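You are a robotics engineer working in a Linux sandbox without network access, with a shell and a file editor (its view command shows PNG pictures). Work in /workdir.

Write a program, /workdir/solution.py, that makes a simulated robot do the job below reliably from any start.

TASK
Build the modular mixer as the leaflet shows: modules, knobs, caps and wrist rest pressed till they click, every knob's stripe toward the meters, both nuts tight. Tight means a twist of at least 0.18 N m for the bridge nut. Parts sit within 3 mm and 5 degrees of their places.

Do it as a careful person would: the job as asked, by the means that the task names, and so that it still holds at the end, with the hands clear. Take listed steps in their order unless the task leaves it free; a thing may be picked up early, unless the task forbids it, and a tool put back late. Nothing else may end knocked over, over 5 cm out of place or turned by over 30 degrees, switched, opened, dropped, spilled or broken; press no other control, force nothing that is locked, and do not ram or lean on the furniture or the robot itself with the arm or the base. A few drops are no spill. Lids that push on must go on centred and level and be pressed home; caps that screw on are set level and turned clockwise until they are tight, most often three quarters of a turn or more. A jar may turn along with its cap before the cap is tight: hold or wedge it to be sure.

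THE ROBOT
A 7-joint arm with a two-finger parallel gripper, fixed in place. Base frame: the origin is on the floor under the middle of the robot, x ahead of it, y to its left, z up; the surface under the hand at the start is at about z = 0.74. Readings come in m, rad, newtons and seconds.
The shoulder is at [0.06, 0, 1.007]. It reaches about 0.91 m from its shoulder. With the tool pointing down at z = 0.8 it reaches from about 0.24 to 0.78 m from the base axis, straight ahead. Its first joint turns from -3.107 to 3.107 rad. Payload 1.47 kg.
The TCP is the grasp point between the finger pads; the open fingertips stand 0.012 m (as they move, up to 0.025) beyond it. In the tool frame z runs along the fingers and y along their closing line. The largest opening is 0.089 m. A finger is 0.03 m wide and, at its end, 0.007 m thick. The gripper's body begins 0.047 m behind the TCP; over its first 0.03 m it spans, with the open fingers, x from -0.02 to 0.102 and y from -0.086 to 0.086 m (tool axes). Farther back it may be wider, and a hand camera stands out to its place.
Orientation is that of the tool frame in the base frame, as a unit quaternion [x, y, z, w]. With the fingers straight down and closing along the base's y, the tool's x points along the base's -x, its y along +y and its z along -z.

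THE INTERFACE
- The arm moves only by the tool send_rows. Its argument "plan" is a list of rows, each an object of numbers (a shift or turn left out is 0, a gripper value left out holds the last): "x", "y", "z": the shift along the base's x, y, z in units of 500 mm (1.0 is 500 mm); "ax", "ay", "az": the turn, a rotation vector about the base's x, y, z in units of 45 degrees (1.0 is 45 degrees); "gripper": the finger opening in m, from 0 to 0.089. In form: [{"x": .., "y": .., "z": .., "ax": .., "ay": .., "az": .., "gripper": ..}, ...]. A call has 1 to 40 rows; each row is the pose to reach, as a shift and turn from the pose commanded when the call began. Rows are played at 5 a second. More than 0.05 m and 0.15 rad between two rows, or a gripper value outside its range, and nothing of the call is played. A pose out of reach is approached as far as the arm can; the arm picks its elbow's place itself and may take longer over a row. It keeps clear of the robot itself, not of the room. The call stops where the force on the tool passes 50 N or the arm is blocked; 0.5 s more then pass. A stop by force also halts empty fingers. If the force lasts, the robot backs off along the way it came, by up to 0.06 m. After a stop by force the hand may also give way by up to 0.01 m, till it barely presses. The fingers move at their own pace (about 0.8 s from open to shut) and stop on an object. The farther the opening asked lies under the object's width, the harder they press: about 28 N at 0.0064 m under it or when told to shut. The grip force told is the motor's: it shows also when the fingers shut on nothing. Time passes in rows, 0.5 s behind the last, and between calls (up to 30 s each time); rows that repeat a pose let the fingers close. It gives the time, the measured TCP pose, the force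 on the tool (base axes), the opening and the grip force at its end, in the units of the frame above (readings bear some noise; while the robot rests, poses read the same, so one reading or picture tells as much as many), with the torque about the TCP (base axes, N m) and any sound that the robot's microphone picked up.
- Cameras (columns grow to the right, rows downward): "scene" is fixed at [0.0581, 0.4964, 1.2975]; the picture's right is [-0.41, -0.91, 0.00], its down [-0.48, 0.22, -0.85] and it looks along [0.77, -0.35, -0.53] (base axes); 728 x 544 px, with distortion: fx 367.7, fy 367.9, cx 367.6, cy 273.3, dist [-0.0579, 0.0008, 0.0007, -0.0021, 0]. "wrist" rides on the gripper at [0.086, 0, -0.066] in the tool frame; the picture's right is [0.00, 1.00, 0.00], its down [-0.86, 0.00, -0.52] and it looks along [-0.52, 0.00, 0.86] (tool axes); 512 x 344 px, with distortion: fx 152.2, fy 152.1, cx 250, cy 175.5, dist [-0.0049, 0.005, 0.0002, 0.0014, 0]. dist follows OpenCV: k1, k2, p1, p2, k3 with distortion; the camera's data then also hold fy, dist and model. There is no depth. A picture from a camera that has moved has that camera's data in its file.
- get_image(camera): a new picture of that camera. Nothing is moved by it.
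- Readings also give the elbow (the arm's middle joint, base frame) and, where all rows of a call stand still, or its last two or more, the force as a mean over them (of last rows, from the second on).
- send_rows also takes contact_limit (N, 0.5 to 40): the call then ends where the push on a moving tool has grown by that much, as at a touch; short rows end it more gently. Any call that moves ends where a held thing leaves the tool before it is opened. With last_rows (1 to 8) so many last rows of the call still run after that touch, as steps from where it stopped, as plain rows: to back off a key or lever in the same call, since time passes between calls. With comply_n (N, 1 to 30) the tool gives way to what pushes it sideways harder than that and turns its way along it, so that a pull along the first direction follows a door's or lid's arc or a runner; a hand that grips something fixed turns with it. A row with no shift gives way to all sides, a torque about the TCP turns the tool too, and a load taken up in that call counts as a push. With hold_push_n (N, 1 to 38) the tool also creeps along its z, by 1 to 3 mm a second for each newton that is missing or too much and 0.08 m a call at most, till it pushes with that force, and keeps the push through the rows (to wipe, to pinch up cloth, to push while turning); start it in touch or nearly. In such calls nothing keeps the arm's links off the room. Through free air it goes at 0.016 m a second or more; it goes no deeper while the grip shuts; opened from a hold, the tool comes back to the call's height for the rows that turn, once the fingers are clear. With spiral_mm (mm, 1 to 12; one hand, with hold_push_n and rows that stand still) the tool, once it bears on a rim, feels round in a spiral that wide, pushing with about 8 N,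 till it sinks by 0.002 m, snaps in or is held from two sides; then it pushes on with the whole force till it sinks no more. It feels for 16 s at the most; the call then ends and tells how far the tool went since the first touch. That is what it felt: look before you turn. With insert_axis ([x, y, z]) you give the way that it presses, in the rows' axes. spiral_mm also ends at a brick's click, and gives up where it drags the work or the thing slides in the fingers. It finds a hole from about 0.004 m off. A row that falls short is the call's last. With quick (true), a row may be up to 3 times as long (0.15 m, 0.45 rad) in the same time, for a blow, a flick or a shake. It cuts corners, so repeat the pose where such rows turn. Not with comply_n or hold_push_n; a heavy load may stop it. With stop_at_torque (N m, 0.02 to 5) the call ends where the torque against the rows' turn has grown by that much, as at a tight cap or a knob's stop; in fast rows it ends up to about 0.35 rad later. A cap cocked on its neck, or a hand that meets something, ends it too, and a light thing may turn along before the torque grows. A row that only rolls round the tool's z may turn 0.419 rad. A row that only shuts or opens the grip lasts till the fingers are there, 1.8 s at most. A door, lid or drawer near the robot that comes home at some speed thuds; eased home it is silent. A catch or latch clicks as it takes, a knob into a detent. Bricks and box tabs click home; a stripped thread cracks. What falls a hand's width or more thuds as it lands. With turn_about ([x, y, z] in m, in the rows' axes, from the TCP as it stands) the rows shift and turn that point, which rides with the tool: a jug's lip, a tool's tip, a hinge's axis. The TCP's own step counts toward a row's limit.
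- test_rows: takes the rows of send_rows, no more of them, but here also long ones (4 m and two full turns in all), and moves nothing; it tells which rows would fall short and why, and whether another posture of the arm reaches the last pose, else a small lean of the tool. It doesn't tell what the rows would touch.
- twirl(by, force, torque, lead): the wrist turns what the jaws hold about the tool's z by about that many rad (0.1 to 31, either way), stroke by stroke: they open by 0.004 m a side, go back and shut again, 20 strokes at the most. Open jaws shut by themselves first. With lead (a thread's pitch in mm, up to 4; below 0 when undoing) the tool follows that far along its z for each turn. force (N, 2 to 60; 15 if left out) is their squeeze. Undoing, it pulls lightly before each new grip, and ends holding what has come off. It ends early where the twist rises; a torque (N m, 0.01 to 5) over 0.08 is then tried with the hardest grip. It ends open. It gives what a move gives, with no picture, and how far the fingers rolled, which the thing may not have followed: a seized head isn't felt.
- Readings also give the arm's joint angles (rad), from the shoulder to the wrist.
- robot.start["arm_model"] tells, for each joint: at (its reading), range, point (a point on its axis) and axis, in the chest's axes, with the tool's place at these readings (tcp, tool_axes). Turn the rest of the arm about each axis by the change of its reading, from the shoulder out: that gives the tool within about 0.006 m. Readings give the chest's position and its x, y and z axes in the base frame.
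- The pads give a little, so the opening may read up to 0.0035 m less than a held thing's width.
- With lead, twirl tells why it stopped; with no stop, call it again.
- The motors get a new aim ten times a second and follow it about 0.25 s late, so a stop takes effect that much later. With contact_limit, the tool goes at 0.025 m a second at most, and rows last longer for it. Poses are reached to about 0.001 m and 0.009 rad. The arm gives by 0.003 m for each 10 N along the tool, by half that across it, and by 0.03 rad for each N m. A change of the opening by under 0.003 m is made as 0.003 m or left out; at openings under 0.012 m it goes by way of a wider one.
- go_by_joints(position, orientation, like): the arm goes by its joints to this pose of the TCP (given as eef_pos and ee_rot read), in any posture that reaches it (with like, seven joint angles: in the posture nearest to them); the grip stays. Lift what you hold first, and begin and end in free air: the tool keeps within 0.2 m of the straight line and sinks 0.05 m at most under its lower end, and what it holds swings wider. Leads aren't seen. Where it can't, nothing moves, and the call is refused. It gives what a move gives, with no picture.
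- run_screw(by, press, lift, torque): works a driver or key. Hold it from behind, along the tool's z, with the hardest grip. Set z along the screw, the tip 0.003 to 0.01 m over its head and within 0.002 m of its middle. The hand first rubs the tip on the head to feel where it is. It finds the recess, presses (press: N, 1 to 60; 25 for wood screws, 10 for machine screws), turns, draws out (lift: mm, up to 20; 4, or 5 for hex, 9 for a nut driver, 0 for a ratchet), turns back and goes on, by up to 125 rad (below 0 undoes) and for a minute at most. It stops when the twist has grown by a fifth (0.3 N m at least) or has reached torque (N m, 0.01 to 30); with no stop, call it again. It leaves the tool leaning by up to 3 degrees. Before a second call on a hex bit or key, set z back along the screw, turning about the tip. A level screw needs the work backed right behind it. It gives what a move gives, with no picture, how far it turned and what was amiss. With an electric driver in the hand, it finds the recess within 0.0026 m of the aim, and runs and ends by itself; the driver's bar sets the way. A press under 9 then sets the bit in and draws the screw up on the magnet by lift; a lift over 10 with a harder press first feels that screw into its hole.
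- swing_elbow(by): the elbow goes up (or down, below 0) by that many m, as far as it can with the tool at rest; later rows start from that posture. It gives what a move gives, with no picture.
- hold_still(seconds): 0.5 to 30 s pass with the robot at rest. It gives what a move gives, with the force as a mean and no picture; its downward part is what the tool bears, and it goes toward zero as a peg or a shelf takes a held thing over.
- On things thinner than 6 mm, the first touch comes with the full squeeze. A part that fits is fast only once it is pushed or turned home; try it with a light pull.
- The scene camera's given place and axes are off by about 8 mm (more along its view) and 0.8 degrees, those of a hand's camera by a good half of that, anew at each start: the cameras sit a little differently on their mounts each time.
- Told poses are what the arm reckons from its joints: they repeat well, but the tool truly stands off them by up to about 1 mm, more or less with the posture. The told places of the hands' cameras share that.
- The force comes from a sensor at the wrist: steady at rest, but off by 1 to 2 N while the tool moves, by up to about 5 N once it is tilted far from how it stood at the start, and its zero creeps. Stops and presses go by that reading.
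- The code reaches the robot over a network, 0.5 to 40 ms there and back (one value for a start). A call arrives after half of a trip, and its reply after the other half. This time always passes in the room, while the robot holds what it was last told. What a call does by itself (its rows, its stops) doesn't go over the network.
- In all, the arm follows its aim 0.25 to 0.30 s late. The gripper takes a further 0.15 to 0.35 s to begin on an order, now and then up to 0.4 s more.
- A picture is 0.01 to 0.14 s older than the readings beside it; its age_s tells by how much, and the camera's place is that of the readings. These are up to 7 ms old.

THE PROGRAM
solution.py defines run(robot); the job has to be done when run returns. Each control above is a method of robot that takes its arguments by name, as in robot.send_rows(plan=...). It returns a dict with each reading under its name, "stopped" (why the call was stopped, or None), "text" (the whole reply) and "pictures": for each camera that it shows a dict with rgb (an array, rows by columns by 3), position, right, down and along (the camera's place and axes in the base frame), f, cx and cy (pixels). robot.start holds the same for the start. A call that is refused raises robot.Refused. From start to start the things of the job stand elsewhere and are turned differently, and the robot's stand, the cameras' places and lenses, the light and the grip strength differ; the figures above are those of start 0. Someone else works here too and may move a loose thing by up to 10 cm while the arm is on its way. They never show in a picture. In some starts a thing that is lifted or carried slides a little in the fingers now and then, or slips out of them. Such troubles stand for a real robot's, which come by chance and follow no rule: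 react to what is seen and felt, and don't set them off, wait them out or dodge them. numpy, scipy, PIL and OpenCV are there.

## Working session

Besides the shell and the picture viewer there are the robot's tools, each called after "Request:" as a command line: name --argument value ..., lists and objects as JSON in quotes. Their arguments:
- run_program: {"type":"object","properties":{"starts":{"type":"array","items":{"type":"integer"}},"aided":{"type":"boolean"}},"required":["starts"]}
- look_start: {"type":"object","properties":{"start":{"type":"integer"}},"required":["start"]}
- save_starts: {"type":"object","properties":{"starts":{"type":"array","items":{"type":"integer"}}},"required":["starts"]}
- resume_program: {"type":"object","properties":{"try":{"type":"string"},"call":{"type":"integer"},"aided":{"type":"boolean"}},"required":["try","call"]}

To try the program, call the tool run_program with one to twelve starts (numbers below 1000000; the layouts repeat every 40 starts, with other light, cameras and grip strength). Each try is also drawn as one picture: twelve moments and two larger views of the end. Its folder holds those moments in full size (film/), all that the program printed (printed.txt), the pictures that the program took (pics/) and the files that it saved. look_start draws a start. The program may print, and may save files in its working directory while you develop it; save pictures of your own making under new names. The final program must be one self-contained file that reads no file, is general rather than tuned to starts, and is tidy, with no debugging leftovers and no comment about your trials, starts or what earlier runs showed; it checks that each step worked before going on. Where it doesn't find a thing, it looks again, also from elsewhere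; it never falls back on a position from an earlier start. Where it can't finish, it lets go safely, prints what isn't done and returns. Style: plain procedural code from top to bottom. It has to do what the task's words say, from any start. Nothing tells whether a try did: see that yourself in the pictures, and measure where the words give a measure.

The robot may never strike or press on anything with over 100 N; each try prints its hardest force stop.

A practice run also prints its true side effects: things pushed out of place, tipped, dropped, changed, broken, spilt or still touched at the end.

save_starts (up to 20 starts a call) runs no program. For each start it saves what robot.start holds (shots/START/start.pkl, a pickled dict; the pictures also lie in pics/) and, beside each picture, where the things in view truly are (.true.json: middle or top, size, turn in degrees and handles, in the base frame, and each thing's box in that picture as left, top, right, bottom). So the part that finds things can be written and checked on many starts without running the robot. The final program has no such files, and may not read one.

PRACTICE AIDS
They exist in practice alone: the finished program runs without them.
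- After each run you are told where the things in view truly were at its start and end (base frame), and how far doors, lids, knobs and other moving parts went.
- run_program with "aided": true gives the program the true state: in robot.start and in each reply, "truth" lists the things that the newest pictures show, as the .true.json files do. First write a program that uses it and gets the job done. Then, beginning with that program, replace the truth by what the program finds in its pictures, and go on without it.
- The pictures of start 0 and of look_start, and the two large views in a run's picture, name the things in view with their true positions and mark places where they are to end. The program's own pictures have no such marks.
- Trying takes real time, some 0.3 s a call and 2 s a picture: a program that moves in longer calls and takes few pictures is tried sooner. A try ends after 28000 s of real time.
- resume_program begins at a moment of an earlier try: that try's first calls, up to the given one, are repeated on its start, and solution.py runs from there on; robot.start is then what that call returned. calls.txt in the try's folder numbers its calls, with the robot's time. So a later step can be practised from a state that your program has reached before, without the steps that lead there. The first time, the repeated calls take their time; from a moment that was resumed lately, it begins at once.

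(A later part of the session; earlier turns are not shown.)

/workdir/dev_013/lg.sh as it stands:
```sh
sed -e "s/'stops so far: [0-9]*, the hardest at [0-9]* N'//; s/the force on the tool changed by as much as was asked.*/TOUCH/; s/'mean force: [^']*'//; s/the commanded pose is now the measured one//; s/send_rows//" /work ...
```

Request:
run_program --starts '[224,225,226,227,228,229,230,231,232,233,234,235]' --aided true

```text
start 224: the program ran to its end; ended at 1374 s after 518 calls; force stops 0; side effects: none; picture: runs/027_start224/film.png
truly, at the start (base frame, m): mixer frame middle [0.467, 0.009, 0.783], turned -95.0 degrees; meter bridge middle [0.561, -0.399, 0.755], turned 74.0 degrees; microphone module middle [0.449, 0.527, 0.761], turned 68.0 degrees; guitar module middle [0.403, 0.189, 0.768], turned -92.0 degrees; line module middle [0.478, 0.346, 0.761], turned 100.0 degrees; master module middle [0.468, 0.257, 0.768], turned -91.0 degrees; push-on knob middle [0.354, -0.191, 0.749], turned 8.0 degrees; push-on knob middle [0.281, -0.059, 0.749], turned -85.0 degrees; push-on knob middle [0.344, -0.493, 0.749], turned -163.0 degrees; push-on knob middle [0.521, -0.244, 0.749], turned 180.0 degrees; push-on knob middle [0.663, -0.261, 0.749], turned 99.0 degrees; push-on knob middle [0.274, -0.273, 0.749], turned 13.0 degrees; push-on knob middle [0.269, -0.314, 0.749], turned 3.0 degrees; push-on knob middle [0.61, -0.15, 0.749], turned 60.0 degrees; fader cap middle [0.257, -0.127, 0.748], turned -122.0 degrees; fader cap middle [0.453, -0.207, 0.748], turned -131.0 degrees
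truly, at the end (base frame, m): mixer frame middle [0.467, 0.009, 0.783], turned -95.0 degrees; meter bridge middle [0.57, 0.0, 0.8], turned -95.0 degrees; microphone module middle [0.47, 0.075, 0.776], turned -95.0 degrees; guitar module middle [0.467, 0.031, 0.776], turned -95.0 degrees; line module middle [0.463, -0.013, 0.776], turned -95.0 degrees; master module middle [0.459, -0.057, 0.776], turned -95.0 degrees; push-on knob middle [0.521, -0.062, 0.795], turned -94.0 degrees; push-on knob middle [0.525, -0.018, 0.795], turned -95.0 degrees; push-on knob middle [0.528, 0.026, 0.795], turned -95.0 degrees; push-on knob middle [0.532, 0.07, 0.795], turned -95.0 degrees; push-on knob middle [0.494, 0.029, 0.795], turned -95.0 degrees; push-on knob middle [0.487, -0.059, 0.795], turned -95.0 degrees; push-on knob middle [0.491, -0.015, 0.795], turned -94.0 degrees; push-on knob middle [0.498, 0.073, 0.795], turned -96.0 degrees; fader cap middle [0.401, -0.051, 0.793], turned -95.0 degrees; fader cap middle [0.409, 0.036, 0.793], turned -94.0 degrees
The mixer is built.
calls 518 lost miss

start 225: the program ran to its end; ended at 1994 s after 641 calls; force stops 0; side effects: mk nut is still touched; picture: runs/027_start225/film.png
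truly, at the start (base frame, m): mixer frame middle [0.505, -0.004, 0.783], turned 180.0 degrees; meter bridge middle [0.698, -0.388, 0.755], turned 86.0 degrees; microphone module middle [0.66, 0.332, 0.768], turned -82.0 degrees; guitar module middle [0.578, 0.178, 0.761], turned 77.0 degrees; line module middle [0.66, 0.429, 0.768], turned -74.0 degrees; master module middle [0.605, 0.26, 0.768], turned -90.0 degrees; push-on knob middle [0.399, -0.197, 0.749], turned -18.0 degrees; push-on knob middle [0.489, -0.269, 0.749], turned 87.0 degrees; push-on knob middle [0.425, -0.373, 0.749], turned 32.0 degrees; push-on knob middle [0.713, 0.002, 0.749], turned -129.0 degrees; push-on knob middle [0.513, -0.506, 0.749], turned 35.0 degrees; push-on knob middle [0.635, -0.169, 0.749], turned 174.0 degrees; push-on knob middle [0.535, -0.418, 0.749], turned -169.0 degrees; push-on knob middle [0.669, -0.209, 0.749], turned 86.0 degrees; fader cap middle [0.442, -0.241, 0.748], turned 161.0 degrees; fader cap middle [0.594, -0.315, 0.748], turned -155.0 degrees
truly, at the end (base frame, m): mixer frame middle [0.505, -0.004, 0.783], turned 180.0 degrees; meter bridge middle [0.506, -0.107, 0.8], turned -180.0 degrees; microphone module middle [0.571, -0.002, 0.776], turned 180.0 degrees; guitar module middle [0.527, -0.002, 0.776], turned 179.0 degrees; line module middle [0.483, -0.002, 0.776], turned 180.0 degrees; master module middle [0.439, -0.001, 0.776], turned 180.0 degrees; push-on knob middle [0.571, -0.064, 0.795], turned 179.0 degrees; push-on knob middle [0.483, -0.064, 0.795], turned -180.0 degrees; push-on knob middle [0.527, -0.064, 0.795], turned -180.0 degrees; push-on knob middle [0.439, -0.063, 0.795], turned 180.0 degrees; push-on knob middle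 [0.571, -0.03, 0.795], turned 180.0 degrees; push-on knob middle [0.439, -0.029, 0.795], turned 180.0 degrees; push-on knob middle [0.527, -0.03, 0.795], turned 179.0 degrees; push-on knob middle [0.483, -0.03, 0.795], turned 179.0 degrees; fader cap middle [0.572, 0.056, 0.793], turned 179.0 degrees; fader cap middle [0.528, 0.056, 0.793], turned 180.0 degrees
Stopped: a nut can't be found or mounted
Not in place: gold nut
calls 641 lost nut494 miss

start 226: the program ran to its end; ended at 1305 s after 474 calls; force stops 0; side effects: none; picture: runs/027_start226/film.png
truly, at the start (base frame, m): mixer frame middle [0.501, 0.049, 0.783], turned 91.0 degrees; meter bridge middle [0.584, -0.193, 0.755], turned -91.0 degrees; microphone module middle [0.594, 0.4, 0.768], turned -90.0 degrees; guitar module middle [0.546, 0.231, 0.768], turned -92.0 degrees; line module middle [0.465, 0.564, 0.761], turned 21.0 degrees; master module middle [0.495, 0.302, 0.768], turned -92.0 degrees; push-on knob middle [0.511, -0.213, 0.749], turned -12.0 degrees; push-on knob middle [0.307, -0.063, 0.749], turned 69.0 degrees; push-on knob middle [0.314, 0.004, 0.749], turned -121.0 degrees; push-on knob middle [0.614, -0.337, 0.749], turned -104.0 degrees; push-on knob middle [0.438, -0.199, 0.749], turned -179.0 degrees; push-on knob middle [0.646, -0.105, 0.749], turned -104.0 degrees; push-on knob middle [0.512, -0.102, 0.749], turned -14.0 degrees; push-on knob middle [0.429, -0.112, 0.749], turned 110.0 degrees; fader cap middle [0.447, -0.297, 0.748], turned 175.0 degrees; fader cap middle [0.482, -0.349, 0.748], turned -64.0 degrees
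truly, at the end (base frame, m): mixer frame middle [0.501, 0.049, 0.783], turned 91.0 degrees; meter bridge middle [0.399, 0.049, 0.8], turned 90.0 degrees; microphone module middle [0.504, -0.017, 0.776], turned 91.0 degrees; guitar module middle [0.504, 0.027, 0.776], turned 91.0 degrees; line module middle [0.504, 0.071, 0.776], turned 90.0 degrees; master module middle [0.503, 0.115, 0.776], turned 91.0 degrees; push-on knob middle [0.441, 0.114, 0.795], turned 92.0 degrees; push-on knob middle [0.442, 0.026, 0.795], turned 91.0 degrees; push-on knob middle [0.442, -0.018, 0.795], turned 91.0 degrees; push-on knob middle [0.442, 0.07, 0.795], turned 92.0 degrees; push-on knob middle [0.476, 0.027, 0.795], turned 91.0 degrees; push-on knob middle [0.476, 0.071, 0.795], turned 92.0 degrees; push-on knob middle [0.475, 0.115, 0.795], turned 90.0 degrees; push-on knob middle [0.476, -0.017, 0.795], turned 91.0 degrees; fader cap middle [0.562, 0.027, 0.793], turned -89.0 degrees; fader cap middle [0.562, -0.016, 0.793], turned -90.0 degrees
The mixer is built.
calls 474 lost cap197 miss

start 227: the program ran to its end; ended at 1407 s after 534 calls; force stops 0; side effects: none; picture: runs/027_start227/film.png
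truly, at the start (base frame, m): mixer frame middle [0.578, 0.0, 0.783], turned -90.0 degrees; meter bridge middle [0.649, -0.3, 0.755], turned -79.0 degrees; microphone module middle [0.563, 0.333, 0.768], turned -92.0 degrees; guitar module middle [0.552, 0.197, 0.761], turned -90.0 degrees; line module middle [0.711, 0.485, 0.761], turned 6.0 degrees; master module middle [0.603, 0.267, 0.768], turned -91.0 degrees; push-on knob middle [0.402, -0.302, 0.749], turned -172.0 degrees; push-on knob middle [0.719, -0.303, 0.749], turned 24.0 degrees; push-on knob middle [0.46, -0.42, 0.749], turned 67.0 degrees; push-on knob middle [0.549, -0.212, 0.749], turned 62.0 degrees; push-on knob middle [0.732, -0.457, 0.749], turned -72.0 degrees; push-on knob middle [0.407, -0.472, 0.749], turned -77.0 degrees; push-on knob middle [0.652, -0.446, 0.749], turned -48.0 degrees; push-on knob middle [0.494, -0.262, 0.749], turned -127.0 degrees; fader cap middle [0.482, -0.174, 0.748], turned 82.0 degrees; fader cap middle [0.491, -0.305, 0.748], turned -166.0 degrees
truly, at the end (base frame, m): mixer frame middle [0.578, 0.0, 0.783], turned -90.0 degrees; meter bridge middle [0.681, -0.001, 0.8], turned -90.0 degrees; microphone module middle [0.575, 0.066, 0.776], turned -90.0 degrees; guitar module middle [0.575, 0.022, 0.776], turned -90.0 degrees; line module middle [0.575, -0.022, 0.776], turned -90.0 degrees; master module middle [0.575, -0.066, 0.776], turned -90.0 degrees; push-on knob middle [0.637, 0.066, 0.795], turned -91.0 degrees; push-on knob middle [0.637, -0.022, 0.795], turned -90.0 degrees; push-on knob middle [0.637, 0.022, 0.795], turned -90.0 degrees; push-on knob middle [0.637, -0.066, 0.795], turned -90.0 degrees; push-on knob middle [0.603, 0.022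, 0.795], turned -89.0 degrees; push-on knob middle [0.603, -0.066, 0.795], turned -90.0 degrees; push-on knob middle [0.603, -0.022, 0.795], turned -90.0 degrees; push-on knob middle [0.603, 0.066, 0.795], turned -90.0 degrees; fader cap middle [0.517, -0.022, 0.793], turned 90.0 degrees; fader cap middle [0.517, 0.022, 0.793], turned -90.0 degrees
The mixer is built.
calls 534 lost nut478 miss

start 228: the program ran to its end; ended at 1313 s after 481 calls; force stops 0; side effects: none; picture: runs/027_start228/film.png
truly, at the start (base frame, m): mixer frame middle [0.585, 0.011, 0.783], turned -87.0 degrees; meter bridge middle [0.638, -0.292, 0.755], turned -48.0 degrees; microphone module middle [0.605, 0.33, 0.768], turned -86.0 degrees; guitar module middle [0.605, 0.185, 0.768], turned -90.0 degrees; line module middle [0.56, 0.516, 0.761], turned -40.0 degrees; master module middle [0.631, 0.254, 0.768], turned -90.0 degrees; push-on knob middle [0.669, -0.416, 0.749], turned -48.0 degrees; push-on knob middle [0.421, -0.154, 0.749], turned 63.0 degrees; push-on knob middle [0.393, -0.051, 0.749], turned -69.0 degrees; push-on knob middle [0.517, -0.328, 0.749], turned -39.0 degrees; push-on knob middle [0.402, 0.052, 0.749], turned -172.0 degrees; push-on knob middle [0.448, -0.32, 0.749], turned -41.0 degrees; push-on knob middle [0.625, -0.466, 0.749], turned 167.0 degrees; push-on knob middle [0.501, -0.167, 0.749], turned 43.0 degrees; fader cap middle [0.488, -0.522, 0.748], turned 131.0 degrees; fader cap middle [0.747, -0.043, 0.748], turned 26.0 degrees
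truly, at the end (base frame, m): mixer frame middle [0.585, 0.011, 0.783], turned -87.0 degrees; meter bridge middle [0.688, 0.017, 0.8], turned -87.0 degrees; microphone module middle [0.578, 0.077, 0.776], turned -87.0 degrees; guitar module middle [0.581, 0.033, 0.776], turned -87.0 degrees; line module middle [0.583, -0.011, 0.776], turned -87.0 degrees; master module middle [0.586, -0.055, 0.776], turned -87.0 degrees; push-on knob middle [0.64, 0.081, 0.795], turned -86.0 degrees; push-on knob middle [0.645, -0.007, 0.795], turned -86.0 degrees; push-on knob middle [0.648, -0.051, 0.795], turned -87.0 degrees; push-on knob middle [0.643, 0.037, 0.795], turned -86.0 degrees; push-on knob middle [0.606, 0.079, 0.795], turned -88.0 degrees; push-on knob middle [0.611, -0.009, 0.795], turned -86.0 degrees; push-on knob middle [0.609, 0.035, 0.795], turned -87.0 degrees; push-on knob middle [0.614, -0.053, 0.795], turned -86.0 degrees; fader cap middle [0.52, 0.074, 0.793], turned -87.0 degrees; fader cap middle [0.523, 0.03, 0.793], turned 93.0 degrees
The mixer is built.
calls 481 lost miss

start 229: the program ran to its end; ended at 1320 s after 486 calls; force stops 0; side effects: none; picture: runs/027_start229/film.png
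truly, at the start (base frame, m): mixer frame middle [0.521, -0.055, 0.783], turned -76.0 degrees; meter bridge middle [0.75, -0.385, 0.755], turned 37.0 degrees; microphone module middle [0.47, 0.281, 0.761], turned -86.0 degrees; guitar module middle [0.45, 0.133, 0.768], turned -90.0 degrees; line module middle [0.576, 0.376, 0.768], turned -92.0 degrees; master module middle [0.56, 0.197, 0.768], turned -91.0 degrees; push-on knob middle [0.341, -0.357, 0.749], turned 180.0 degrees; push-on knob middle [0.492, -0.282, 0.749], turned -110.0 degrees; push-on knob middle [0.403, -0.299, 0.749], turned -172.0 degrees; push-on knob middle [0.705, -0.005, 0.749], turned 86.0 degrees; push-on knob middle [0.538, -0.44, 0.749], turned 86.0 degrees; push-on knob middle [0.617, -0.288, 0.749], turned -90.0 degrees; push-on knob middle [0.527, -0.228, 0.749], turned 115.0 degrees; push-on knob middle [0.488, -0.594, 0.749], turned 110.0 degrees; fader cap middle [0.579, -0.353, 0.748], turned -131.0 degrees; fader cap middle [0.503, -0.37, 0.748], turned -143.0 degrees
truly, at the end (base frame, m): mixer frame middle [0.521, -0.055, 0.783], turned -76.0 degrees; meter bridge middle [0.621, -0.031, 0.8], turned -76.0 degrees; microphone module middle [0.503, 0.008, 0.776], turned -77.0 degrees; guitar module middle [0.513, -0.034, 0.776], turned -76.0 degrees; line module middle [0.523, -0.077, 0.776], turned -77.0 degrees; master module middle [0.534, -0.12, 0.776], turned -76.0 degrees; push-on knob middle [0.584, -0.063, 0.795], turned -76.0 degrees; push-on knob middle [0.573, -0.02, 0.795], turned -76.0 degrees; push-on knob middle [0.563, 0.022, 0.795], turned -76.0 degrees; push-on knob middle [0.594, -0.105, 0.795], turned -76.0 degrees; push-on knob middle [0.54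, -0.028, 0.795], turned -77.0 degrees; push-on knob middle [0.561, -0.113, 0.795], turned -76.0 degrees; push-on knob middle [0.53, 0.015, 0.795], turned -77.0 degrees; push-on knob middle [0.551, -0.071, 0.795], turned -77.0 degrees; fader cap middle [0.446, -0.005, 0.793], turned -75.0 degrees; fader cap middle [0.467, -0.091, 0.793], turned -76.0 degrees
The mixer is built.
calls 486 lost miss

start 230: the program ran to its end; ended at 1348 s after 509 calls; force stops 0; side effects: none; picture: runs/027_start230/film.png
truly, at the start (base frame, m): mixer frame middle [0.424, 0.156, 0.783], turned -89.0 degrees; meter bridge middle [0.52, -0.13, 0.755], turned -88.0 degrees; microphone module middle [0.474, 0.495, 0.761], turned 90.0 degrees; guitar module middle [0.443, 0.337, 0.768], turned -92.0 degrees; line module middle [0.354, 0.668, 0.761], turned 178.0 degrees; master module middle [0.46, 0.407, 0.768], turned -93.0 degrees; push-on knob middle [0.248, 0.291, 0.749], turned 54.0 degrees; push-on knob middle [0.625, -0.176, 0.749], turned 79.0 degrees; push-on knob middle [0.424, -0.177, 0.749], turned -15.0 degrees; push-on knob middle [0.593, 0.055, 0.749], turned -137.0 degrees; push-on knob middle [0.293, -0.001, 0.749], turned 144.0 degrees; push-on knob middle [0.264, 0.147, 0.749], turned -4.0 degrees; push-on knob middle [0.326, -0.263, 0.749], turned 6.0 degrees; push-on knob middle [0.601, -0.261, 0.749], turned -168.0 degrees; fader cap middle [0.381, -0.128, 0.748], turned -11.0 degrees; fader cap middle [0.462, -0.059, 0.748], turned 20.0 degrees
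truly, at the end (base frame, m): mixer frame middle [0.424, 0.156, 0.783], turned -89.0 degrees; meter bridge middle [0.527, 0.158, 0.8], turned -89.0 degrees; microphone module middle [0.42, 0.222, 0.776], turned -89.0 degrees; guitar module middle [0.421, 0.178, 0.776], turned -89.0 degrees; line module middle [0.422, 0.134, 0.776], turned -89.0 degrees; master module middle [0.423, 0.09, 0.776], turned -89.0 degrees; push-on knob middle [0.485, 0.091, 0.795], turned -89.0 degrees; push-on knob middle [0.482, 0.223, 0.795], turned -89.0 degrees; push-on knob middle [0.483, 0.179, 0.795], turned -89.0 degrees; push-on knob middle [0.484, 0.135, 0.795], turned -88.0 degrees; push-on knob middle [0.448, 0.223, 0.795], turned -89.0 degrees; push-on knob middle [0.451, 0.091, 0.795], turned -88.0 degrees; push-on knob middle [0.45, 0.135, 0.795], turned -89.0 degrees; push-on knob middle [0.449, 0.179, 0.795], turned -89.0 degrees; fader cap middle [0.363, 0.177, 0.793], turned 92.0 degrees; fader cap middle [0.362, 0.221, 0.793], turned 92.0 degrees
The mixer is built.
calls 509 lost miss

start 231: the program ran to its end; ended at 1550 s after 570 calls; force stops 0; side effects: none; picture: runs/027_start231/film.png
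truly, at the start (base frame, m): mixer frame middle [0.578, 0.05, 0.783], turned -90.0 degrees; meter bridge middle [0.664, -0.257, 0.755], turned -94.0 degrees; microphone module middle [0.653, 0.545, 0.761], turned -117.0 degrees; guitar module middle [0.514, 0.241, 0.761], turned -90.0 degrees; line module middle [0.621, 0.421, 0.761], turned 84.0 degrees; master module middle [0.597, 0.337, 0.768], turned -89.0 degrees; push-on knob middle [0.543, -0.297, 0.749], turned 86.0 degrees; push-on knob middle [0.421, -0.071, 0.749], turned 125.0 degrees; push-on knob middle [0.571, -0.166, 0.749], turned 12.0 degrees; push-on knob middle [0.73, -0.225, 0.749], turned 33.0 degrees; push-on knob middle [0.437, -0.21, 0.749], turned -26.0 degrees; push-on knob middle [0.719, -0.135, 0.749], turned -32.0 degrees; push-on knob middle [0.588, -0.373, 0.749], turned 18.0 degrees; push-on knob middle [0.494, -0.43, 0.749], turned -21.0 degrees; fader cap middle [0.475, -0.298, 0.748], turned 159.0 degrees; fader cap middle [0.404, -0.003, 0.748], turned 35.0 degrees
truly, at the end (base frame, m): mixer frame middle [0.578, 0.05, 0.783], turned -90.0 degrees; meter bridge middle [0.681, 0.05, 0.8], turned -90.0 degrees; microphone module middle [0.575, 0.116, 0.776], turned -90.0 degrees; guitar module middle [0.575, 0.072, 0.776], turned -90.0 degrees; line module middle [0.575, 0.028, 0.776], turned -90.0 degrees; master module middle [0.575, -0.016, 0.776], turned -90.0 degrees; push-on knob middle [0.637, 0.116, 0.795], turned -90.0 degrees; push-on knob middle [0.637, -0.016, 0.795], turned -90.0 degrees; push-on knob middle [0.637, 0.028, 0.795], turned -89.0 degrees; push-on knob middle [0.637, 0.072, 0.795], turned -91.0 degrees; push-on knob middle [0.603, 0.028, 0.795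], turned -89.0 degrees; push-on knob middle [0.603, -0.016, 0.795], turned -90.0 degrees; push-on knob middle [0.603, 0.072, 0.795], turned -89.0 degrees; push-on knob middle [0.603, 0.116, 0.795], turned -88.0 degrees; fader cap middle [0.517, 0.072, 0.793], turned -89.0 degrees; fader cap middle [0.517, 0.116, 0.793], turned 91.0 degrees
The mixer is built.
calls 570 lost nut506 nut538 miss

start 232: the program ran to its end; ended at 1478 s after 549 calls; force stops 0; side effects: none; picture: runs/027_start232/film.png
truly, at the start (base frame, m): mixer frame middle [0.428, 0.05, 0.783], turned -90.0 degrees; meter bridge middle [0.545, -0.189, 0.755], turned -91.0 degrees; microphone module middle [0.471, 0.379, 0.768], turned -87.0 degrees; guitar module middle [0.468, 0.226, 0.761], turned 101.0 degrees; line module middle [0.553, 0.532, 0.761], turned 39.0 degrees; master module middle [0.482, 0.312, 0.768], turned -92.0 degrees; push-on knob middle [0.375, -0.208, 0.749], turned -17.0 degrees; push-on knob middle [0.328, -0.183, 0.749], turned 113.0 degrees; push-on knob middle [0.274, 0.129, 0.749], turned -135.0 degrees; push-on knob middle [0.338, -0.104, 0.749], turned 114.0 degrees; push-on knob middle [0.443, -0.2, 0.749], turned 140.0 degrees; push-on knob middle [0.485, -0.103, 0.749], turned -171.0 degrees; push-on knob middle [0.466, -0.294, 0.749], turned -122.0 degrees; push-on knob middle [0.312, -0.381, 0.749], turned 132.0 degrees; fader cap middle [0.238, -0.22, 0.748], turned 19.0 degrees; fader cap middle [0.247, 0.037, 0.748], turned 130.0 degrees
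truly, at the end (base frame, m): mixer frame middle [0.428, 0.05, 0.783], turned -90.0 degrees; meter bridge middle [0.531, 0.049, 0.8], turned -90.0 degrees; microphone module middle [0.425, 0.116, 0.776], turned -90.0 degrees; guitar module middle [0.425, 0.072, 0.776], turned -90.0 degrees; line module middle [0.425, 0.028, 0.776], turned -90.0 degrees; master module middle [0.425, -0.016, 0.776], turned -90.0 degrees; push-on knob middle [0.487, -0.016, 0.795], turned -90.0 degrees; push-on knob middle [0.487, 0.028, 0.795], turned -90.0 degrees; push-on knob middle [0.487, 0.116, 0.795], turned -91.0 degrees; push-on knob middle [0.487, 0.072, 0.795], turned -91.0 degrees; push-on knob middle [0.453, 0.072, 0.795], turned -91.0 degrees; push-on knob middle [0.453, 0.116, 0.795], turned -91.0 degrees; push-on knob middle [0.453, -0.016, 0.795], turned -90.0 degrees; push-on knob middle [0.453, 0.028, 0.795], turned -90.0 degrees; fader cap middle [0.367, 0.072, 0.793], turned 90.0 degrees; fader cap middle [0.367, -0.016, 0.793], turned 90.0 degrees
The mixer is built.
calls 549 lost kno274 bri418 nut514 miss

start 233: the program ran to its end; ended at 1299 s after 478 calls; force stops 0; side effects: none; picture: runs/027_start233/film.png
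truly, at the start (base frame, m): mixer frame middle [0.571, 0.12, 0.783], turned 1.0 degrees; meter bridge middle [0.611, -0.161, 0.755], turned -95.0 degrees; microphone module middle [0.521, 0.497, 0.761], turned 89.0 degrees; guitar module middle [0.55, 0.343, 0.768], turned -92.0 degrees; line module middle [0.583, 0.629, 0.761], turned -57.0 degrees; master module middle [0.555, 0.41, 0.768], turned -90.0 degrees; push-on knob middle [0.356, -0.17, 0.749], turned -155.0 degrees; push-on knob middle [0.675, -0.208, 0.749], turned 169.0 degrees; push-on knob middle [0.358, 0.127, 0.749], turned -150.0 degrees; push-on knob middle [0.365, -0.046, 0.749], turned -119.0 degrees; push-on knob middle [0.472, -0.196, 0.749], turned -57.0 degrees; push-on knob middle [0.377, -0.103, 0.749], turned -51.0 degrees; push-on knob middle [0.666, -0.098, 0.749], turned -160.0 degrees; push-on knob middle [0.365, -0.213, 0.749], turned -98.0 degrees; fader cap middle [0.535, -0.148, 0.748], turned -143.0 degrees; fader cap middle [0.478, -0.109, 0.748], turned 131.0 degrees
truly, at the end (base frame, m): mixer frame middle [0.571, 0.12, 0.783], turned 1.0 degrees; meter bridge middle [0.569, 0.223, 0.8], turned 1.0 degrees; microphone module middle [0.505, 0.116, 0.776], turned 1.0 degrees; guitar module middle [0.549, 0.117, 0.776], turned 1.0 degrees; line module middle [0.593, 0.118, 0.776], turned 1.0 degrees; master module middle [0.637, 0.119, 0.776], turned 1.0 degrees; push-on knob middle [0.636, 0.181, 0.795], turned 2.0 degrees; push-on knob middle [0.592, 0.18, 0.795], turned 2.0 degrees; push-on knob middle [0.504, 0.178, 0.795], turned 1.0 degrees; push-on knob middle [0.548, 0.179, 0.795], turned 1.0 degrees; push-on knob middle [0.593, 0.146, 0.795], turned 1.0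 degrees; push-on knob middle [0.549, 0.145, 0.795], turned 1.0 degrees; push-on knob middle [0.505, 0.144, 0.795], turned 1.0 degrees; push-on knob middle [0.637, 0.147, 0.795], turned 2.0 degrees; fader cap middle [0.638, 0.061, 0.793], turned -179.0 degrees; fader cap middle [0.55, 0.059, 0.793], turned -179.0 degrees
The mixer is built.
calls 478 lost miss

start 234: the program ran to its end; ended at 1466 s after 551 calls; force stops 0; side effects: none; picture: runs/027_start234/film.png
truly, at the start (base frame, m): mixer frame middle [0.586, -0.007, 0.783], turned -87.0 degrees; meter bridge middle [0.713, -0.377, 0.755], turned 97.0 degrees; microphone module middle [0.585, 0.338, 0.761], turned 92.0 degrees; guitar module middle [0.626, 0.175, 0.761], turned -100.0 degrees; line module middle [0.623, 0.484, 0.761], turned -93.0 degrees; master module middle [0.633, 0.263, 0.768], turned -91.0 degrees; push-on knob middle [0.451, -0.287, 0.749], turned 10.0 degrees; push-on knob middle [0.545, -0.35, 0.749], turned 68.0 degrees; push-on knob middle [0.427, -0.201, 0.749], turned 56.0 degrees; push-on knob middle [0.545, -0.211, 0.749], turned -161.0 degrees; push-on knob middle [0.411, 0.102, 0.749], turned -17.0 degrees; push-on knob middle [0.715, -0.156, 0.749], turned 1.0 degrees; push-on knob middle [0.406, 0.047, 0.749], turned -116.0 degrees; push-on knob middle [0.549, -0.496, 0.749], turned 112.0 degrees; fader cap middle [0.622, -0.299, 0.748], turned 57.0 degrees; fader cap middle [0.705, -0.214, 0.748], turned -169.0 degrees
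truly, at the end (base frame, m): mixer frame middle [0.586, -0.007, 0.783], turned -87.0 degrees; meter bridge middle [0.689, -0.002, 0.8], turned -87.0 degrees; microphone module middle [0.58, 0.059, 0.776], turned -87.0 degrees; guitar module middle [0.582, 0.015, 0.776], turned -87.0 degrees; line module middle [0.584, -0.029, 0.776], turned -87.0 degrees; master module middle [0.587, -0.073, 0.776], turned -87.0 degrees; push-on knob middle [0.646, -0.025, 0.795], turned -86.0 degrees; push-on knob middle [0.644, 0.019, 0.795], turned -88.0 degrees; push-on knob middle [0.649, -0.069, 0.795], turned -88.0 degrees; push-on knob middle [0.642, 0.062, 0.795], turned -87.0 degrees; push-on knob middle [0.612, -0.027, 0.795], turned -87.0 degrees; push-on knob middle [0.615, -0.071, 0.795], turned -87.0 degrees; push-on knob middle [0.608, 0.061, 0.795], turned -87.0 degrees; push-on knob middle [0.61, 0.017, 0.795], turned -87.0 degrees; fader cap middle [0.524, 0.012, 0.793], turned 92.0 degrees; fader cap middle [0.522, 0.056, 0.793], turned -87.0 degrees
The mixer is built.
calls 551 lost mod61 miss

start 235: the program ran to its end; ended at 1477 s after 592 calls; force stops 0; side effects: none; picture: runs/027_start235/film.png
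truly, at the start (base frame, m): mixer frame middle [0.371, 0.447, 0.783], turned -45.0 degrees; meter bridge middle [0.634, 0.324, 0.755], turned -49.0 degrees; microphone module middle [0.12, 0.665, 0.768], turned -45.0 degrees; guitar module middle [0.218, 0.563, 0.768], turned -43.0 degrees; line module middle [0.035, 0.793, 0.761], turned -82.0 degrees; master module middle [0.161, 0.61, 0.768], turned -44.0 degrees; push-on knob middle [0.437, 0.176, 0.749], turned -174.0 degrees; push-on knob middle [0.607, 0.055, 0.749], turned -129.0 degrees; push-on knob middle [0.678, 0.147, 0.749], turned -74.0 degrees; push-on knob middle [0.556, 0.29, 0.749], turned -177.0 degrees; push-on knob middle [0.462, 0.128, 0.749], turned 14.0 degrees; push-on knob middle [0.464, 0.276, 0.749], turned -80.0 degrees; push-on knob middle [0.518, 0.032, 0.749], turned -53.0 degrees; push-on knob middle [0.434, 0.238, 0.749], turned 136.0 degrees; fader cap middle [0.465, 0.042, 0.748], turned -63.0 degrees; fader cap middle [0.76, 0.246, 0.748], turned 180.0 degrees
truly, at the end (base frame, m): mixer frame middle [0.371, 0.447, 0.783], turned -45.0 degrees; meter bridge middle [0.444, 0.52, 0.8], turned -45.0 degrees; microphone module middle [0.323, 0.491, 0.776], turned -45.0 degrees; guitar module middle [0.354, 0.46, 0.776], turned -45.0 degrees; line module middle [0.385, 0.429, 0.776], turned -45.0 degrees; master module middle [0.417, 0.399, 0.776], turned -44.0 degrees; push-on knob middle [0.398, 0.504, 0.795], turned -44.0 degrees; push-on knob middle [0.429, 0.473, 0.795], turned -44.0 degrees; push-on knob middle [0.46, 0.443, 0.795], turned -44.0 degrees; push-on knob middle [0.366, 0.535, 0.795], turned -44.0 degrees; push-on knob middle [0.436, 0.419, 0.795],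 turned -45.0 degrees; push-on knob middle [0.343, 0.511, 0.795], turned -45.0 degrees; push-on knob middle [0.405, 0.449, 0.795], turned -45.0 degrees; push-on knob middle [0.374, 0.48, 0.795], turned -45.0 degrees; fader cap middle [0.313, 0.419, 0.793], turned -45.0 degrees; fader cap middle [0.282, 0.45, 0.793], turned 135.0 degrees
Stopped: a nut can't be found or mounted
Not in place: gold nut
calls 592 lost nut468 miss
```

```bash
cd /workdir; cat dev/lg.sh; dev/lg.sh 027_start225 478 641 170 | grep -v '^above\|^lined\|^FEED\|^PRESS\|^frame\|^grip' | head -120
```

```text
#!/bin/sh
# lg.sh RUN from to : compact log between call numbers
awk -v a=${2:-0} -v b=${3:-99999} '{ if (match($0,/^  #[0-9]+/)) n=substr($0,4,RLENGTH-3)+0; if (n>=a && n<=b) print }' /workdir/runs/$1/log.txt | sed -e 's/ joints allow a turn about the tool.s z of: \[[^]]*\]//' -e 's/; the commanded pose now lies.*//' -e "s/'contact_limit': /cl/; s/'hold_push_n': /hp/; s/ J[-0-9.,]*//; s/ j7 [-0-9.]* j3 [-0-9.]*//; s/ j7 [-0-9.]*//; s/^ *//" | cut -c1-${4:-200}
#478 2 t1170 p[416.3 -109.9 859.2] F[0.1 0.0 -0.4] Tz0.03 w25.5 g28
#479 2 t1171 p[416.0 -109.7 859.7] F[-0.1 -0.2 -0.5] Tz0.03 w25.5 g28
#480 2 t1172 p[416.2 -109.8 859.7] F[-0.2 -0.1 -0.5] Tz0.03 w25.5 g28
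#481 10{cl3} t1174 p[417.0 -110.2 853.0] F[2.9 -1.3 -4.0] Tz0.02 w25.5 g28 stopped in row 5: TOUCH
#482 twirl{'by': 20, 'force': 15, 'torque': 0.28, 'lead': 1.0} t1194 p[415.3 -108.9 854.5] F[0.0 0.0 -0.3] Tz0.04 w0.0 g23 heard: thud fingers rolled: 2.793 strokes: 2 st
#483 2 t1195 p[415.0 -109.3 884.1] F[0.1 0.1 -0.1] Tz0.03 w0.0 g23
#484 2 t1196 p[415.0 -109.2 883.9] F[0.2 0.0 -0.2] Tz0.02 w0.0 g22
#485 2 t1197 p[416.8 -110.0 884.0] F[0.2 -0.5 0.0] Tz0.03 w0.0 g23
#486 9{cl3} t1199 p[417.0 -110.2 853.1] F[-0.1 0.1 0.0] Tz0.04 w0.0 g23
#487 6{hp4} t1201 p[416.7 -110.7 849.8] F[-1.8 0.9 4.9] Tz0.03 w0.0 g22
#488 2 t1202 p[416.3 -110.0 878.4] F[-0.1 0.0 0.1] Tz0.03 w0.0 g22
tamp nut20.gold -6.1
ADVANCE nut20.gold tries 1 call 488
#489 19 t1208 p[409.8 -80.2 870.9] F[-0.4 -0.4 -0.2] Tz0.03 w88.7 g0
#491 22 t1213 p[445.4 -118.3 870.0] F[0.2 -0.1 0.1] Tz0.03 w88.7 g0
#493 22 t1218 p[395.4 -130.4 870.9] F[0.3 0.2 0.1] Tz0.03 w88.7 g0
LOSE nut20.gold (414.5 -105.6 825.0|0.0 3.2 -179.0) call 494 by ['advance', 'inspect', 'confirm']
confirm @494 nut20.gold False 0.31 None  
RECOVER ['nut20.gold'] call 494
#495 8 t1222 p[417.1 -101.4 899.0] F[-0.3 -0.1 -0.2] Tz0.03 w88.7 g0
#497 22 t1228 p[409.1 -103.9 898.9] F[0.1 0.0 -0.4] Tz0.03 w88.7 g0
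#499 22 t1233 p[415.0 -110.4 898.9] F[0.1 -0.1 -0.4] Tz0.03 w88.7 g0
#501 30 t1258 p[434.8 -91.5 859.1] F[-0.2 -0.4 0.0] Tz0.03 w88.7 g0
#503 21 t1263 p[410.2 -163.0 859.1] F[0.0 -0.1 -0.2] Tz0.03 w88.7 g0
FOUND 42s mount (5.4 -0.1 -0.6|-0.1 0.5 0.2) missing ['nut20.gold']
#505 17 t1290 p[507.6 -7.5 898.7] F[0.2 -0.3 0.2] Tz0.03 w88.7 g0
#507 22 t1296 p[500.2 -4.7 900.5] F[0.3 -0.3 -0.1] Tz0.03 w88.7 g0
#509 22 t1301 p[508.4 -0.8 900.5] F[0.3 0.2 -0.1] Tz0.03 w88.7 g0
FOUND 19s mount (5.4 -0.1 -0.6|-0.1 0.5 0.2) missing ['nut20.gold']
#511 27 t1326 p[238.1 -296.8 960.8] F[0.2 -0.4 0.1] Tz0.04 w88.7 g0
#513 14 t1329 p[351.2 -436.5 961.2] F[0.3 -0.8 0.4] Tz0.06 w88.7 g0
#515 16 t1333 p[497.9 -256.1 960.6] F[0.4 -0.6 -0.1] Tz0.06 w88.7 g0
#517 14 t1337 p[338.1 -174.3 960.3] F[0.4 -0.2 0.0] Tz0.03 w88.7 g0
#519 13 t1340 p[379.0 -20.7 961.0] F[-0.3 -0.4 -0.3] Tz0.05 w88.7 g0
#521 14 t1344 p[559.3 -30.4 960.4] F[-0.3 -0.7 -0.2] Tz0.09 w88.7 g0
#523 16 t1348 p[522.6 200.5 960.8] F[0.4 -0.7 -0.6] Tz0.09 w88.7 g0
#525 14 t1351 p[355.0 135.2 960.4] F[0.0 -0.2 -0.6] Tz0.04 w88.7 g0
#527 13 t1354 p[268.6 268.7 960.7] F[0.0 -0.4 -0.4] Tz0.04 w88.7 g0
#529 14 t1358 p[395.2 396.1 960.3] F[0.2 -0.1 -0.5] Tz0.03 w88.7 g0
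#531 40 t1367 p[431.5 -356.4 960.8] F[0.4 0.0 -0.2] Tz0.01 w88.7 g0
#532 19 t1371 p[143.0 -542.2 960.6] F[0.4 0.1 0.6] Tz0.00 w88.7 g0
#534 14 t1375 p[96.9 -367.8 960.8] F[-0.2 -0.1 0.4] Tz0.05 w88.7 g0
#536 40 t1411 p[457.3 217.9 831.1] F[0.0 -0.4 -0.3] Tz0.04 w88.7 g0
#537 19 t1415 p[766.0 366.6 831.5] F[0.2 0.0 -0.5] Tz0.03 w88.7 g0
#539 40 t1424 p[698.8 261.1 839.0] F[0.1 -0.5 -0.5] Tz0.05 w88.7 g0
#540 9 t1427 p[815.7 305.6 839.1] F[0.3 -0.5 -0.3] Tz0.06 w88.7 g0
FOUND 56s mount (5.4 -0.1 -0.6|-0.1 0.5 0.2) missing ['nut20.gold']
RECOVER ['nut20.gold'] call 541
#542 38 t1463 p[415.1 -110.3 901.1] F[0.2 0.0 0.2] Tz0.03 w88.7 g0
#544 22 t1468 p[409.1 -104.8 900.6] F[0.1 0.3 0.1] Tz0.02 w88.7 g0
#546 22 t1474 p[417.4 -102.8 900.2] F[0.2 0.4 0.4] Tz0.03 w88.7 g0
#548 14 t1493 p[430.8 -93.0 860.6] F[0.3 0.3 0.0] Tz0.03 w88.7 g0
#550 21 t1498 p[406.2 -164.0 860.6] F[-0.2 0.4 0.1] Tz0.02 w88.7 g0
FOUND 36s mount (5.4 -0.1 -0.6|-0.1 0.5 0.2) missing ['nut20.gold']
#552 17 t1521 p[508.7 -8.8 900.7] F[0.2 0.2 0.3] Tz0.02 w88.7 g0
#554 22 t1527 p[500.8 -4.2 900.9] F[0.4 0.2 0.0] Tz0.02 w88.7 g0
#556 22 t1532 p[508.5 -0.9 900.4] F[0.1 0.3 0.2] Tz0.02 w88.7 g0
FOUND 23s mount (5.4 -0.1 -0.6|-0.1 0.5 0.2) missing ['nut20.gold']
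#558 27 t1561 p[238.1 -296.4 961.1] F[0.2 0.1 0.4] Tz0.02 w88.7 g0
#560 14 t1565 p[350.9 -437.0 960.8] F[0.5 0.1 0.7] Tz-0.02 w88.7 g0
#562 16 t1569 p[497.8 -256.5 960.7] F[0.1 0.1 0.0] Tz0.01 w88.7 g0
#564 14 t1572 p[337.8 -173.5 960.6] F[0.5 0.0 -0.2] Tz0.00 w88.7 g0
#566 13 t1576 p[378.9 -20.9 960.6] F[0.3 0.1 0.3] Tz0.01 w88.7 g0
#568 14 t1579 p[559.6 -30.2 960.7] F[0.1 0.0 -0.3] Tz0.01 w88.7 g0
#570 16 t1583 p[522.8 200.6 960.6] F[0.2 -0.2 -0.1] Tz0.02 w88.7 g0
#572 14 t1587 p[354.6 135.8 960.5] F[0.5 0.1 0.1] Tz0.01 w88.7 g0
#574 13 t1590 p[268.0 268.2 960.7] F[0.4 0.0 -0.1] Tz0.01 w88.7 g0
#576 14 t1594 p[395.8 396.2 960.7] F[0.5 0.0 -0.3] Tz0.03 w88.7 g0
#578 40 t1602 p[432.3 -357.3 960.7] F[0.2 0.0 0.3] Tz0.00 w88.7 g0
#579 19 t1607 p[142.8 -541.6 960.8] F[0.3 0.1 0.5] Tz0.00 w88.7 g0
#581 14 t1610 p[96.5 -367.7 961.1] F[0.4 0.3 0.1] Tz-0.01 w88.7 g0
#583 40 t1649 p[456.7 219.4 831.7] F[0.3 0.1 0.2] Tz0.02 w88.7 g0
#584 19 t1653 p[763.5 366.1 831.6] F[0.4 -0.1 0.0] Tz0.02 w88.7 g0
#586 40 t1662 p[697.5 261.0 839.7] F[0.6 0.2 -0.3] Tz0.01 w88.7 g0
#587 9 t1664 p[813.7 305.4 839.5] F[0.4 0.1 -0.3] Tz0.01 w88.7 g0
FOUND 57s mount (5.4 -0.1 -0.6|-0.1 0.5 0.2) missing ['nut20.gold']
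RECOVER ['nut20.gold'] call 588
#589 38 t1699 p[415.5 -111.4 900.9] F[0.4 0.1 0.2] Tz0.01 w88.7 g0
#591 22 t1704 p[409.4 -104.4 901.2] F[0.6 0.6 0.4] Tz0.01 w88.7 g0
#593 22 t1710 p[417.7 -102.3 900.6] F[0.4 -0.2 0.0] Tz0.01 w88.7 g0
#595 14 t1738 p[436.0 -93.3 861.0] F[0.2 0.3 0.0] Tz0.02 w88.7 g0
#597 21 t1744 p[410.9 -164.2 861.0] F[0.5 0.5 0.4] Tz0.01 w88.7 g0
FOUND 55s mount (5.4 -0.1 -0.6|-0.1 0.5 0.2) missing ['nut20.gold']
#599 17 t1777 p[508.9 -9.5 901.1] F[0.2 0.3 0.0] Tz0.01 w88.7 g0
#601 22 t1782 p[500.6 -5.2 900.5] F[0.5 0.2 -0.2] Tz0.01 w88.7 g0
#603 22 t1788 p[508.2 -0.5 900.6] F[0.5 0.7 -0.3] Tz0.02 w88.7 g0
FOUND 19s mount (5.4 -0.1 -0.6|-0.1 0.5 0.2) missing ['nut20.gold']
#605 27 t1813 p[238.0 -296.1 961.1] F[0.2 0.3 0.2] Tz0.00 w88.7 g0
#607 14 t1816 p[351.6 -436.7 961.2] F[0.4 0.1 0.5] Tz-0.01 w88.7 g0
#609 16 t1820 p[498.0 -256.2 961.4] F[0.5 -0.2 -0.1] Tz0.01 w88.7 g0
#611 14 t1824 p[339.0 -174.0 961.1] F[0.6 0.1 0.1] Tz-0.01 w88.7 g0
#613 13 t1827 p[379.1 -20.6 960.7] F[0.6 -0.1 -0.3] Tz0.01 w88.7 g0
#615 14 t1831 p[559.1 -29.9 961.3] F[0.2 -0.2 -0.6] Tz0.02 w88.7 g0
#617 16 t1835 p[522.2 200.4 960.8] F[0.7 0.5 0.1] Tz-0.01 w88.7 g0
#619 14 t1838 p[354.5 136.2 960.7] F[0.5 0.3 -0.1] Tz0.01 w88.7 g0
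#621 13 t1842 p[268.0 268.5 960.5] F[0.5 0.1 -0.2] Tz0.02 w88.7 g0
#623 14 t1845 p[395.7 395.5 960.9] F[0.9 0.5 -0.3] Tz0.03 w88.7 g0
#625 40 t1854 p[431.9 -356.9 960.7] F[0.7 0.7 0.6] Tz-0.05 w88.7 g0
#626 19 t1858 p[142.6 -541.9 960.7] F[0.0 0.2 0.5] Tz0.03 w88.7 g0
#628 14 t1862 p[96.8 -368.3 961.2] F[0.2 -0.1 0.4] Tz0.02 w88.7 g0
#630 40 t1900 p[456.8 218.7 831.7] F[0.6 0.3 0.0] Tz0.02 w88.7 g0
#631 19 t1905 p[764.3 366.5 831.6] F[0.5 0.1 0.0] Tz0.02 w88.7 g0
#633 40 t1914 p[697.9 261.4 839.6] F[0.1 -0.4 -0.4] Tz0.04 w88.7 g0
#634 9 t1916 p[815.0 305.5 839.8] F[0.1 -0.3 -0.1] Tz0.04 w88.7 g0
#636 40 t1955 p[442.1 -86.6 866.3] F[0.2 0.3 0.6] Tz0.02 w88.7 g0
#637 4 t1956 p[433.6 -94.1 861.4] F[0.2 0.2 0.6] Tz0.02 w88.7 g0
#639 21 t1961 p[408.3 -166.5 861.4] F[0.4 0.1 0.1] Tz0.02 w88.7 g0
FOUND 101s mount (5.4 -0.1 -0.6|-0.1 0.5 0.2) missing ['nut20.gold']
Traceback (most recent call last):
File "solution.py", line 2099, in build
try: real_build()
~~~~~~~~~~^^
File "solution.py", line 1984, in build
raise RuntimeError("a %s can't be found or mounted" % kind)
RuntimeError: a nut can't be found or mounted

#641 14 t1994 p[417.4 -169.7 1000.9] F[0.3 -0.1 0.4] Tz0.02 w88.7 g0
```

```bash
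cd /workdir; dev/lg.sh 027_start235 455 592 170 | grep -v '^#\|^above\|^lined\|^FEED\|^PRESS\|^frame\|^grip' | head -80
```

```text
tamp nut19.gold -5.1
ADVANCE nut19.gold tries 1 call 462
LOSE nut19.gold (387.6 582.4 816.3|-149.1 -0.0 -49.3) call 468 by ['advance', 'inspect', 'confirm']
confirm @468 nut19.gold False 0.19 None  
RECOVER ['nut19.gold'] call 468
FOUND 1s mount (3.1 2.0 2.5|0.0 -0.1 -0.1) missing []
nut19.gold (416.1 597.8 740.0|0.0 0.0 -0.0) 
confirm @482 nut19.gold True 0.74 (412.8 607.2 752.8|-164.2 0.0 -90.0) moved 0.2 
inspect nut19.gold (412.8 607.2 752.8|-164.2 0.0 -90.0) 
ADVANCE nut20.gold tries 0 call 482
confirm @484 nut20.gold True 0.92 (753.0 73.5 740.0|0.0 0.0 0.0) moved 0.0 
inspect nut20.gold (753.0 73.5 740.0|0.0 0.0 0.0) 
PLAN nut20.gold cost 0.00 w26 tilt 0 spin -0.1 seat (87.5 106.5 75.0|90.0 0.0 0.0) 0.7s
confirm @486 nut20.gold True 0.89 (752.9 73.3 740.0|0.0 0.0 0.0) moved 0.3 
tamp nut20.gold 1.9
ADVANCE nut19.gold tries 3 call 503
confirm @511 nut19.gold True 0.75 (413.5 607.4 752.8|-167.3 -0.0 -90.0) moved 0.0 
inspect nut19.gold (413.5 607.4 752.8|-167.3 -0.0 -90.0) 
PLAN none nut19.gold
CLEAR None
ADVANCE nut19.gold tries 4 call 511
confirm @519 nut19.gold True 0.79 (413.5 607.8 752.8|-167.9 -0.0 -90.0) moved 0.1 
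inspect nut19.gold (413.5 607.8 752.8|-167.9 -0.0 -90.0) 
PLAN none nut19.gold
CLEAR None
ADVANCE nut19.gold tries 5 call 519
confirm @527 nut19.gold True 0.73 (413.0 607.5 752.8|-165.4 -0.0 -90.0) moved 0.1 
inspect nut19.gold (413.0 607.5 752.8|-165.4 -0.0 -90.0) 
PLAN none nut19.gold
CLEAR None
ADVANCE nut19.gold tries 6 call 527
confirm @535 nut19.gold True 0.76 (413.4 607.7 752.8|-167.8 -0.0 -90.0) moved 0.0 
inspect nut19.gold (413.4 607.7 752.8|-167.8 -0.0 -90.0) 
PLAN none nut19.gold
CLEAR None
ADVANCE nut19.gold tries 7 call 535
confirm @543 nut19.gold True 0.74 (412.9 607.2 752.8|-165.9 -0.0 -90.0) moved 0.1 
inspect nut19.gold (412.9 607.2 752.8|-165.9 -0.0 -90.0) 
PLAN none nut19.gold
CLEAR None
ADVANCE nut19.gold tries 8 call 543
confirm @551 nut19.gold True 0.78 (413.5 607.8 752.8|-167.4 -0.0 -90.0) moved 0.1 
inspect nut19.gold (413.5 607.8 752.8|-167.4 -0.0 -90.0) 
PLAN none nut19.gold
CLEAR None
ADVANCE nut19.gold tries 9 call 551
confirm @559 nut19.gold True 0.77 (413.2 607.6 752.8|-167.4 0.0 -90.0) moved 0.0 
inspect nut19.gold (413.2 607.6 752.8|-167.4 0.0 -90.0) 
PLAN none nut19.gold
CLEAR None
ADVANCE nut19.gold tries 10 call 559
confirm @567 nut19.gold True 0.73 (413.1 607.8 752.8|-166.6 -0.0 -90.0) moved 0.0 
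inspect nut19.gold (413.1 607.8 752.8|-166.6 -0.0 -90.0) 
PLAN none nut19.gold
CLEAR None
ADVANCE nut19.gold tries 11 call 567
confirm @575 nut19.gold True 0.77 (412.8 607.4 752.8|-166.2 -0.0 -90.0) moved 0.1 
inspect nut19.gold (412.8 607.4 752.8|-166.2 -0.0 -90.0) 
PLAN none nut19.gold
CLEAR None
ADVANCE nut19.gold tries 12 call 575
confirm @583 nut19.gold True 0.72 (413.1 607.7 752.8|-167.1 -0.0 -90.0) moved 0.0 
inspect nut19.gold (413.1 607.7 752.8|-167.1 -0.0 -90.0) 
PLAN none nut19.gold
CLEAR None
ADVANCE nut19.gold tries 13 call 583
confirm @591 nut19.gold True 0.73 (413.2 607.3 752.8|-166.4 -0.0 -90.0) moved 0.2 
inspect nut19.gold (413.2 607.3 752.8|-166.4 -0.0 -90.0) 
PLAN none nut19.gold
CLEAR None
Traceback (most recent call last):
File "solution.py", line 2099, in build
try: real_build()
~~~~~~~~~~^^
File "solution.py", line 1984, in build
raise RuntimeError("a %s can't be found or mounted" % kind)
RuntimeError: a nut can't be found or mounted
```

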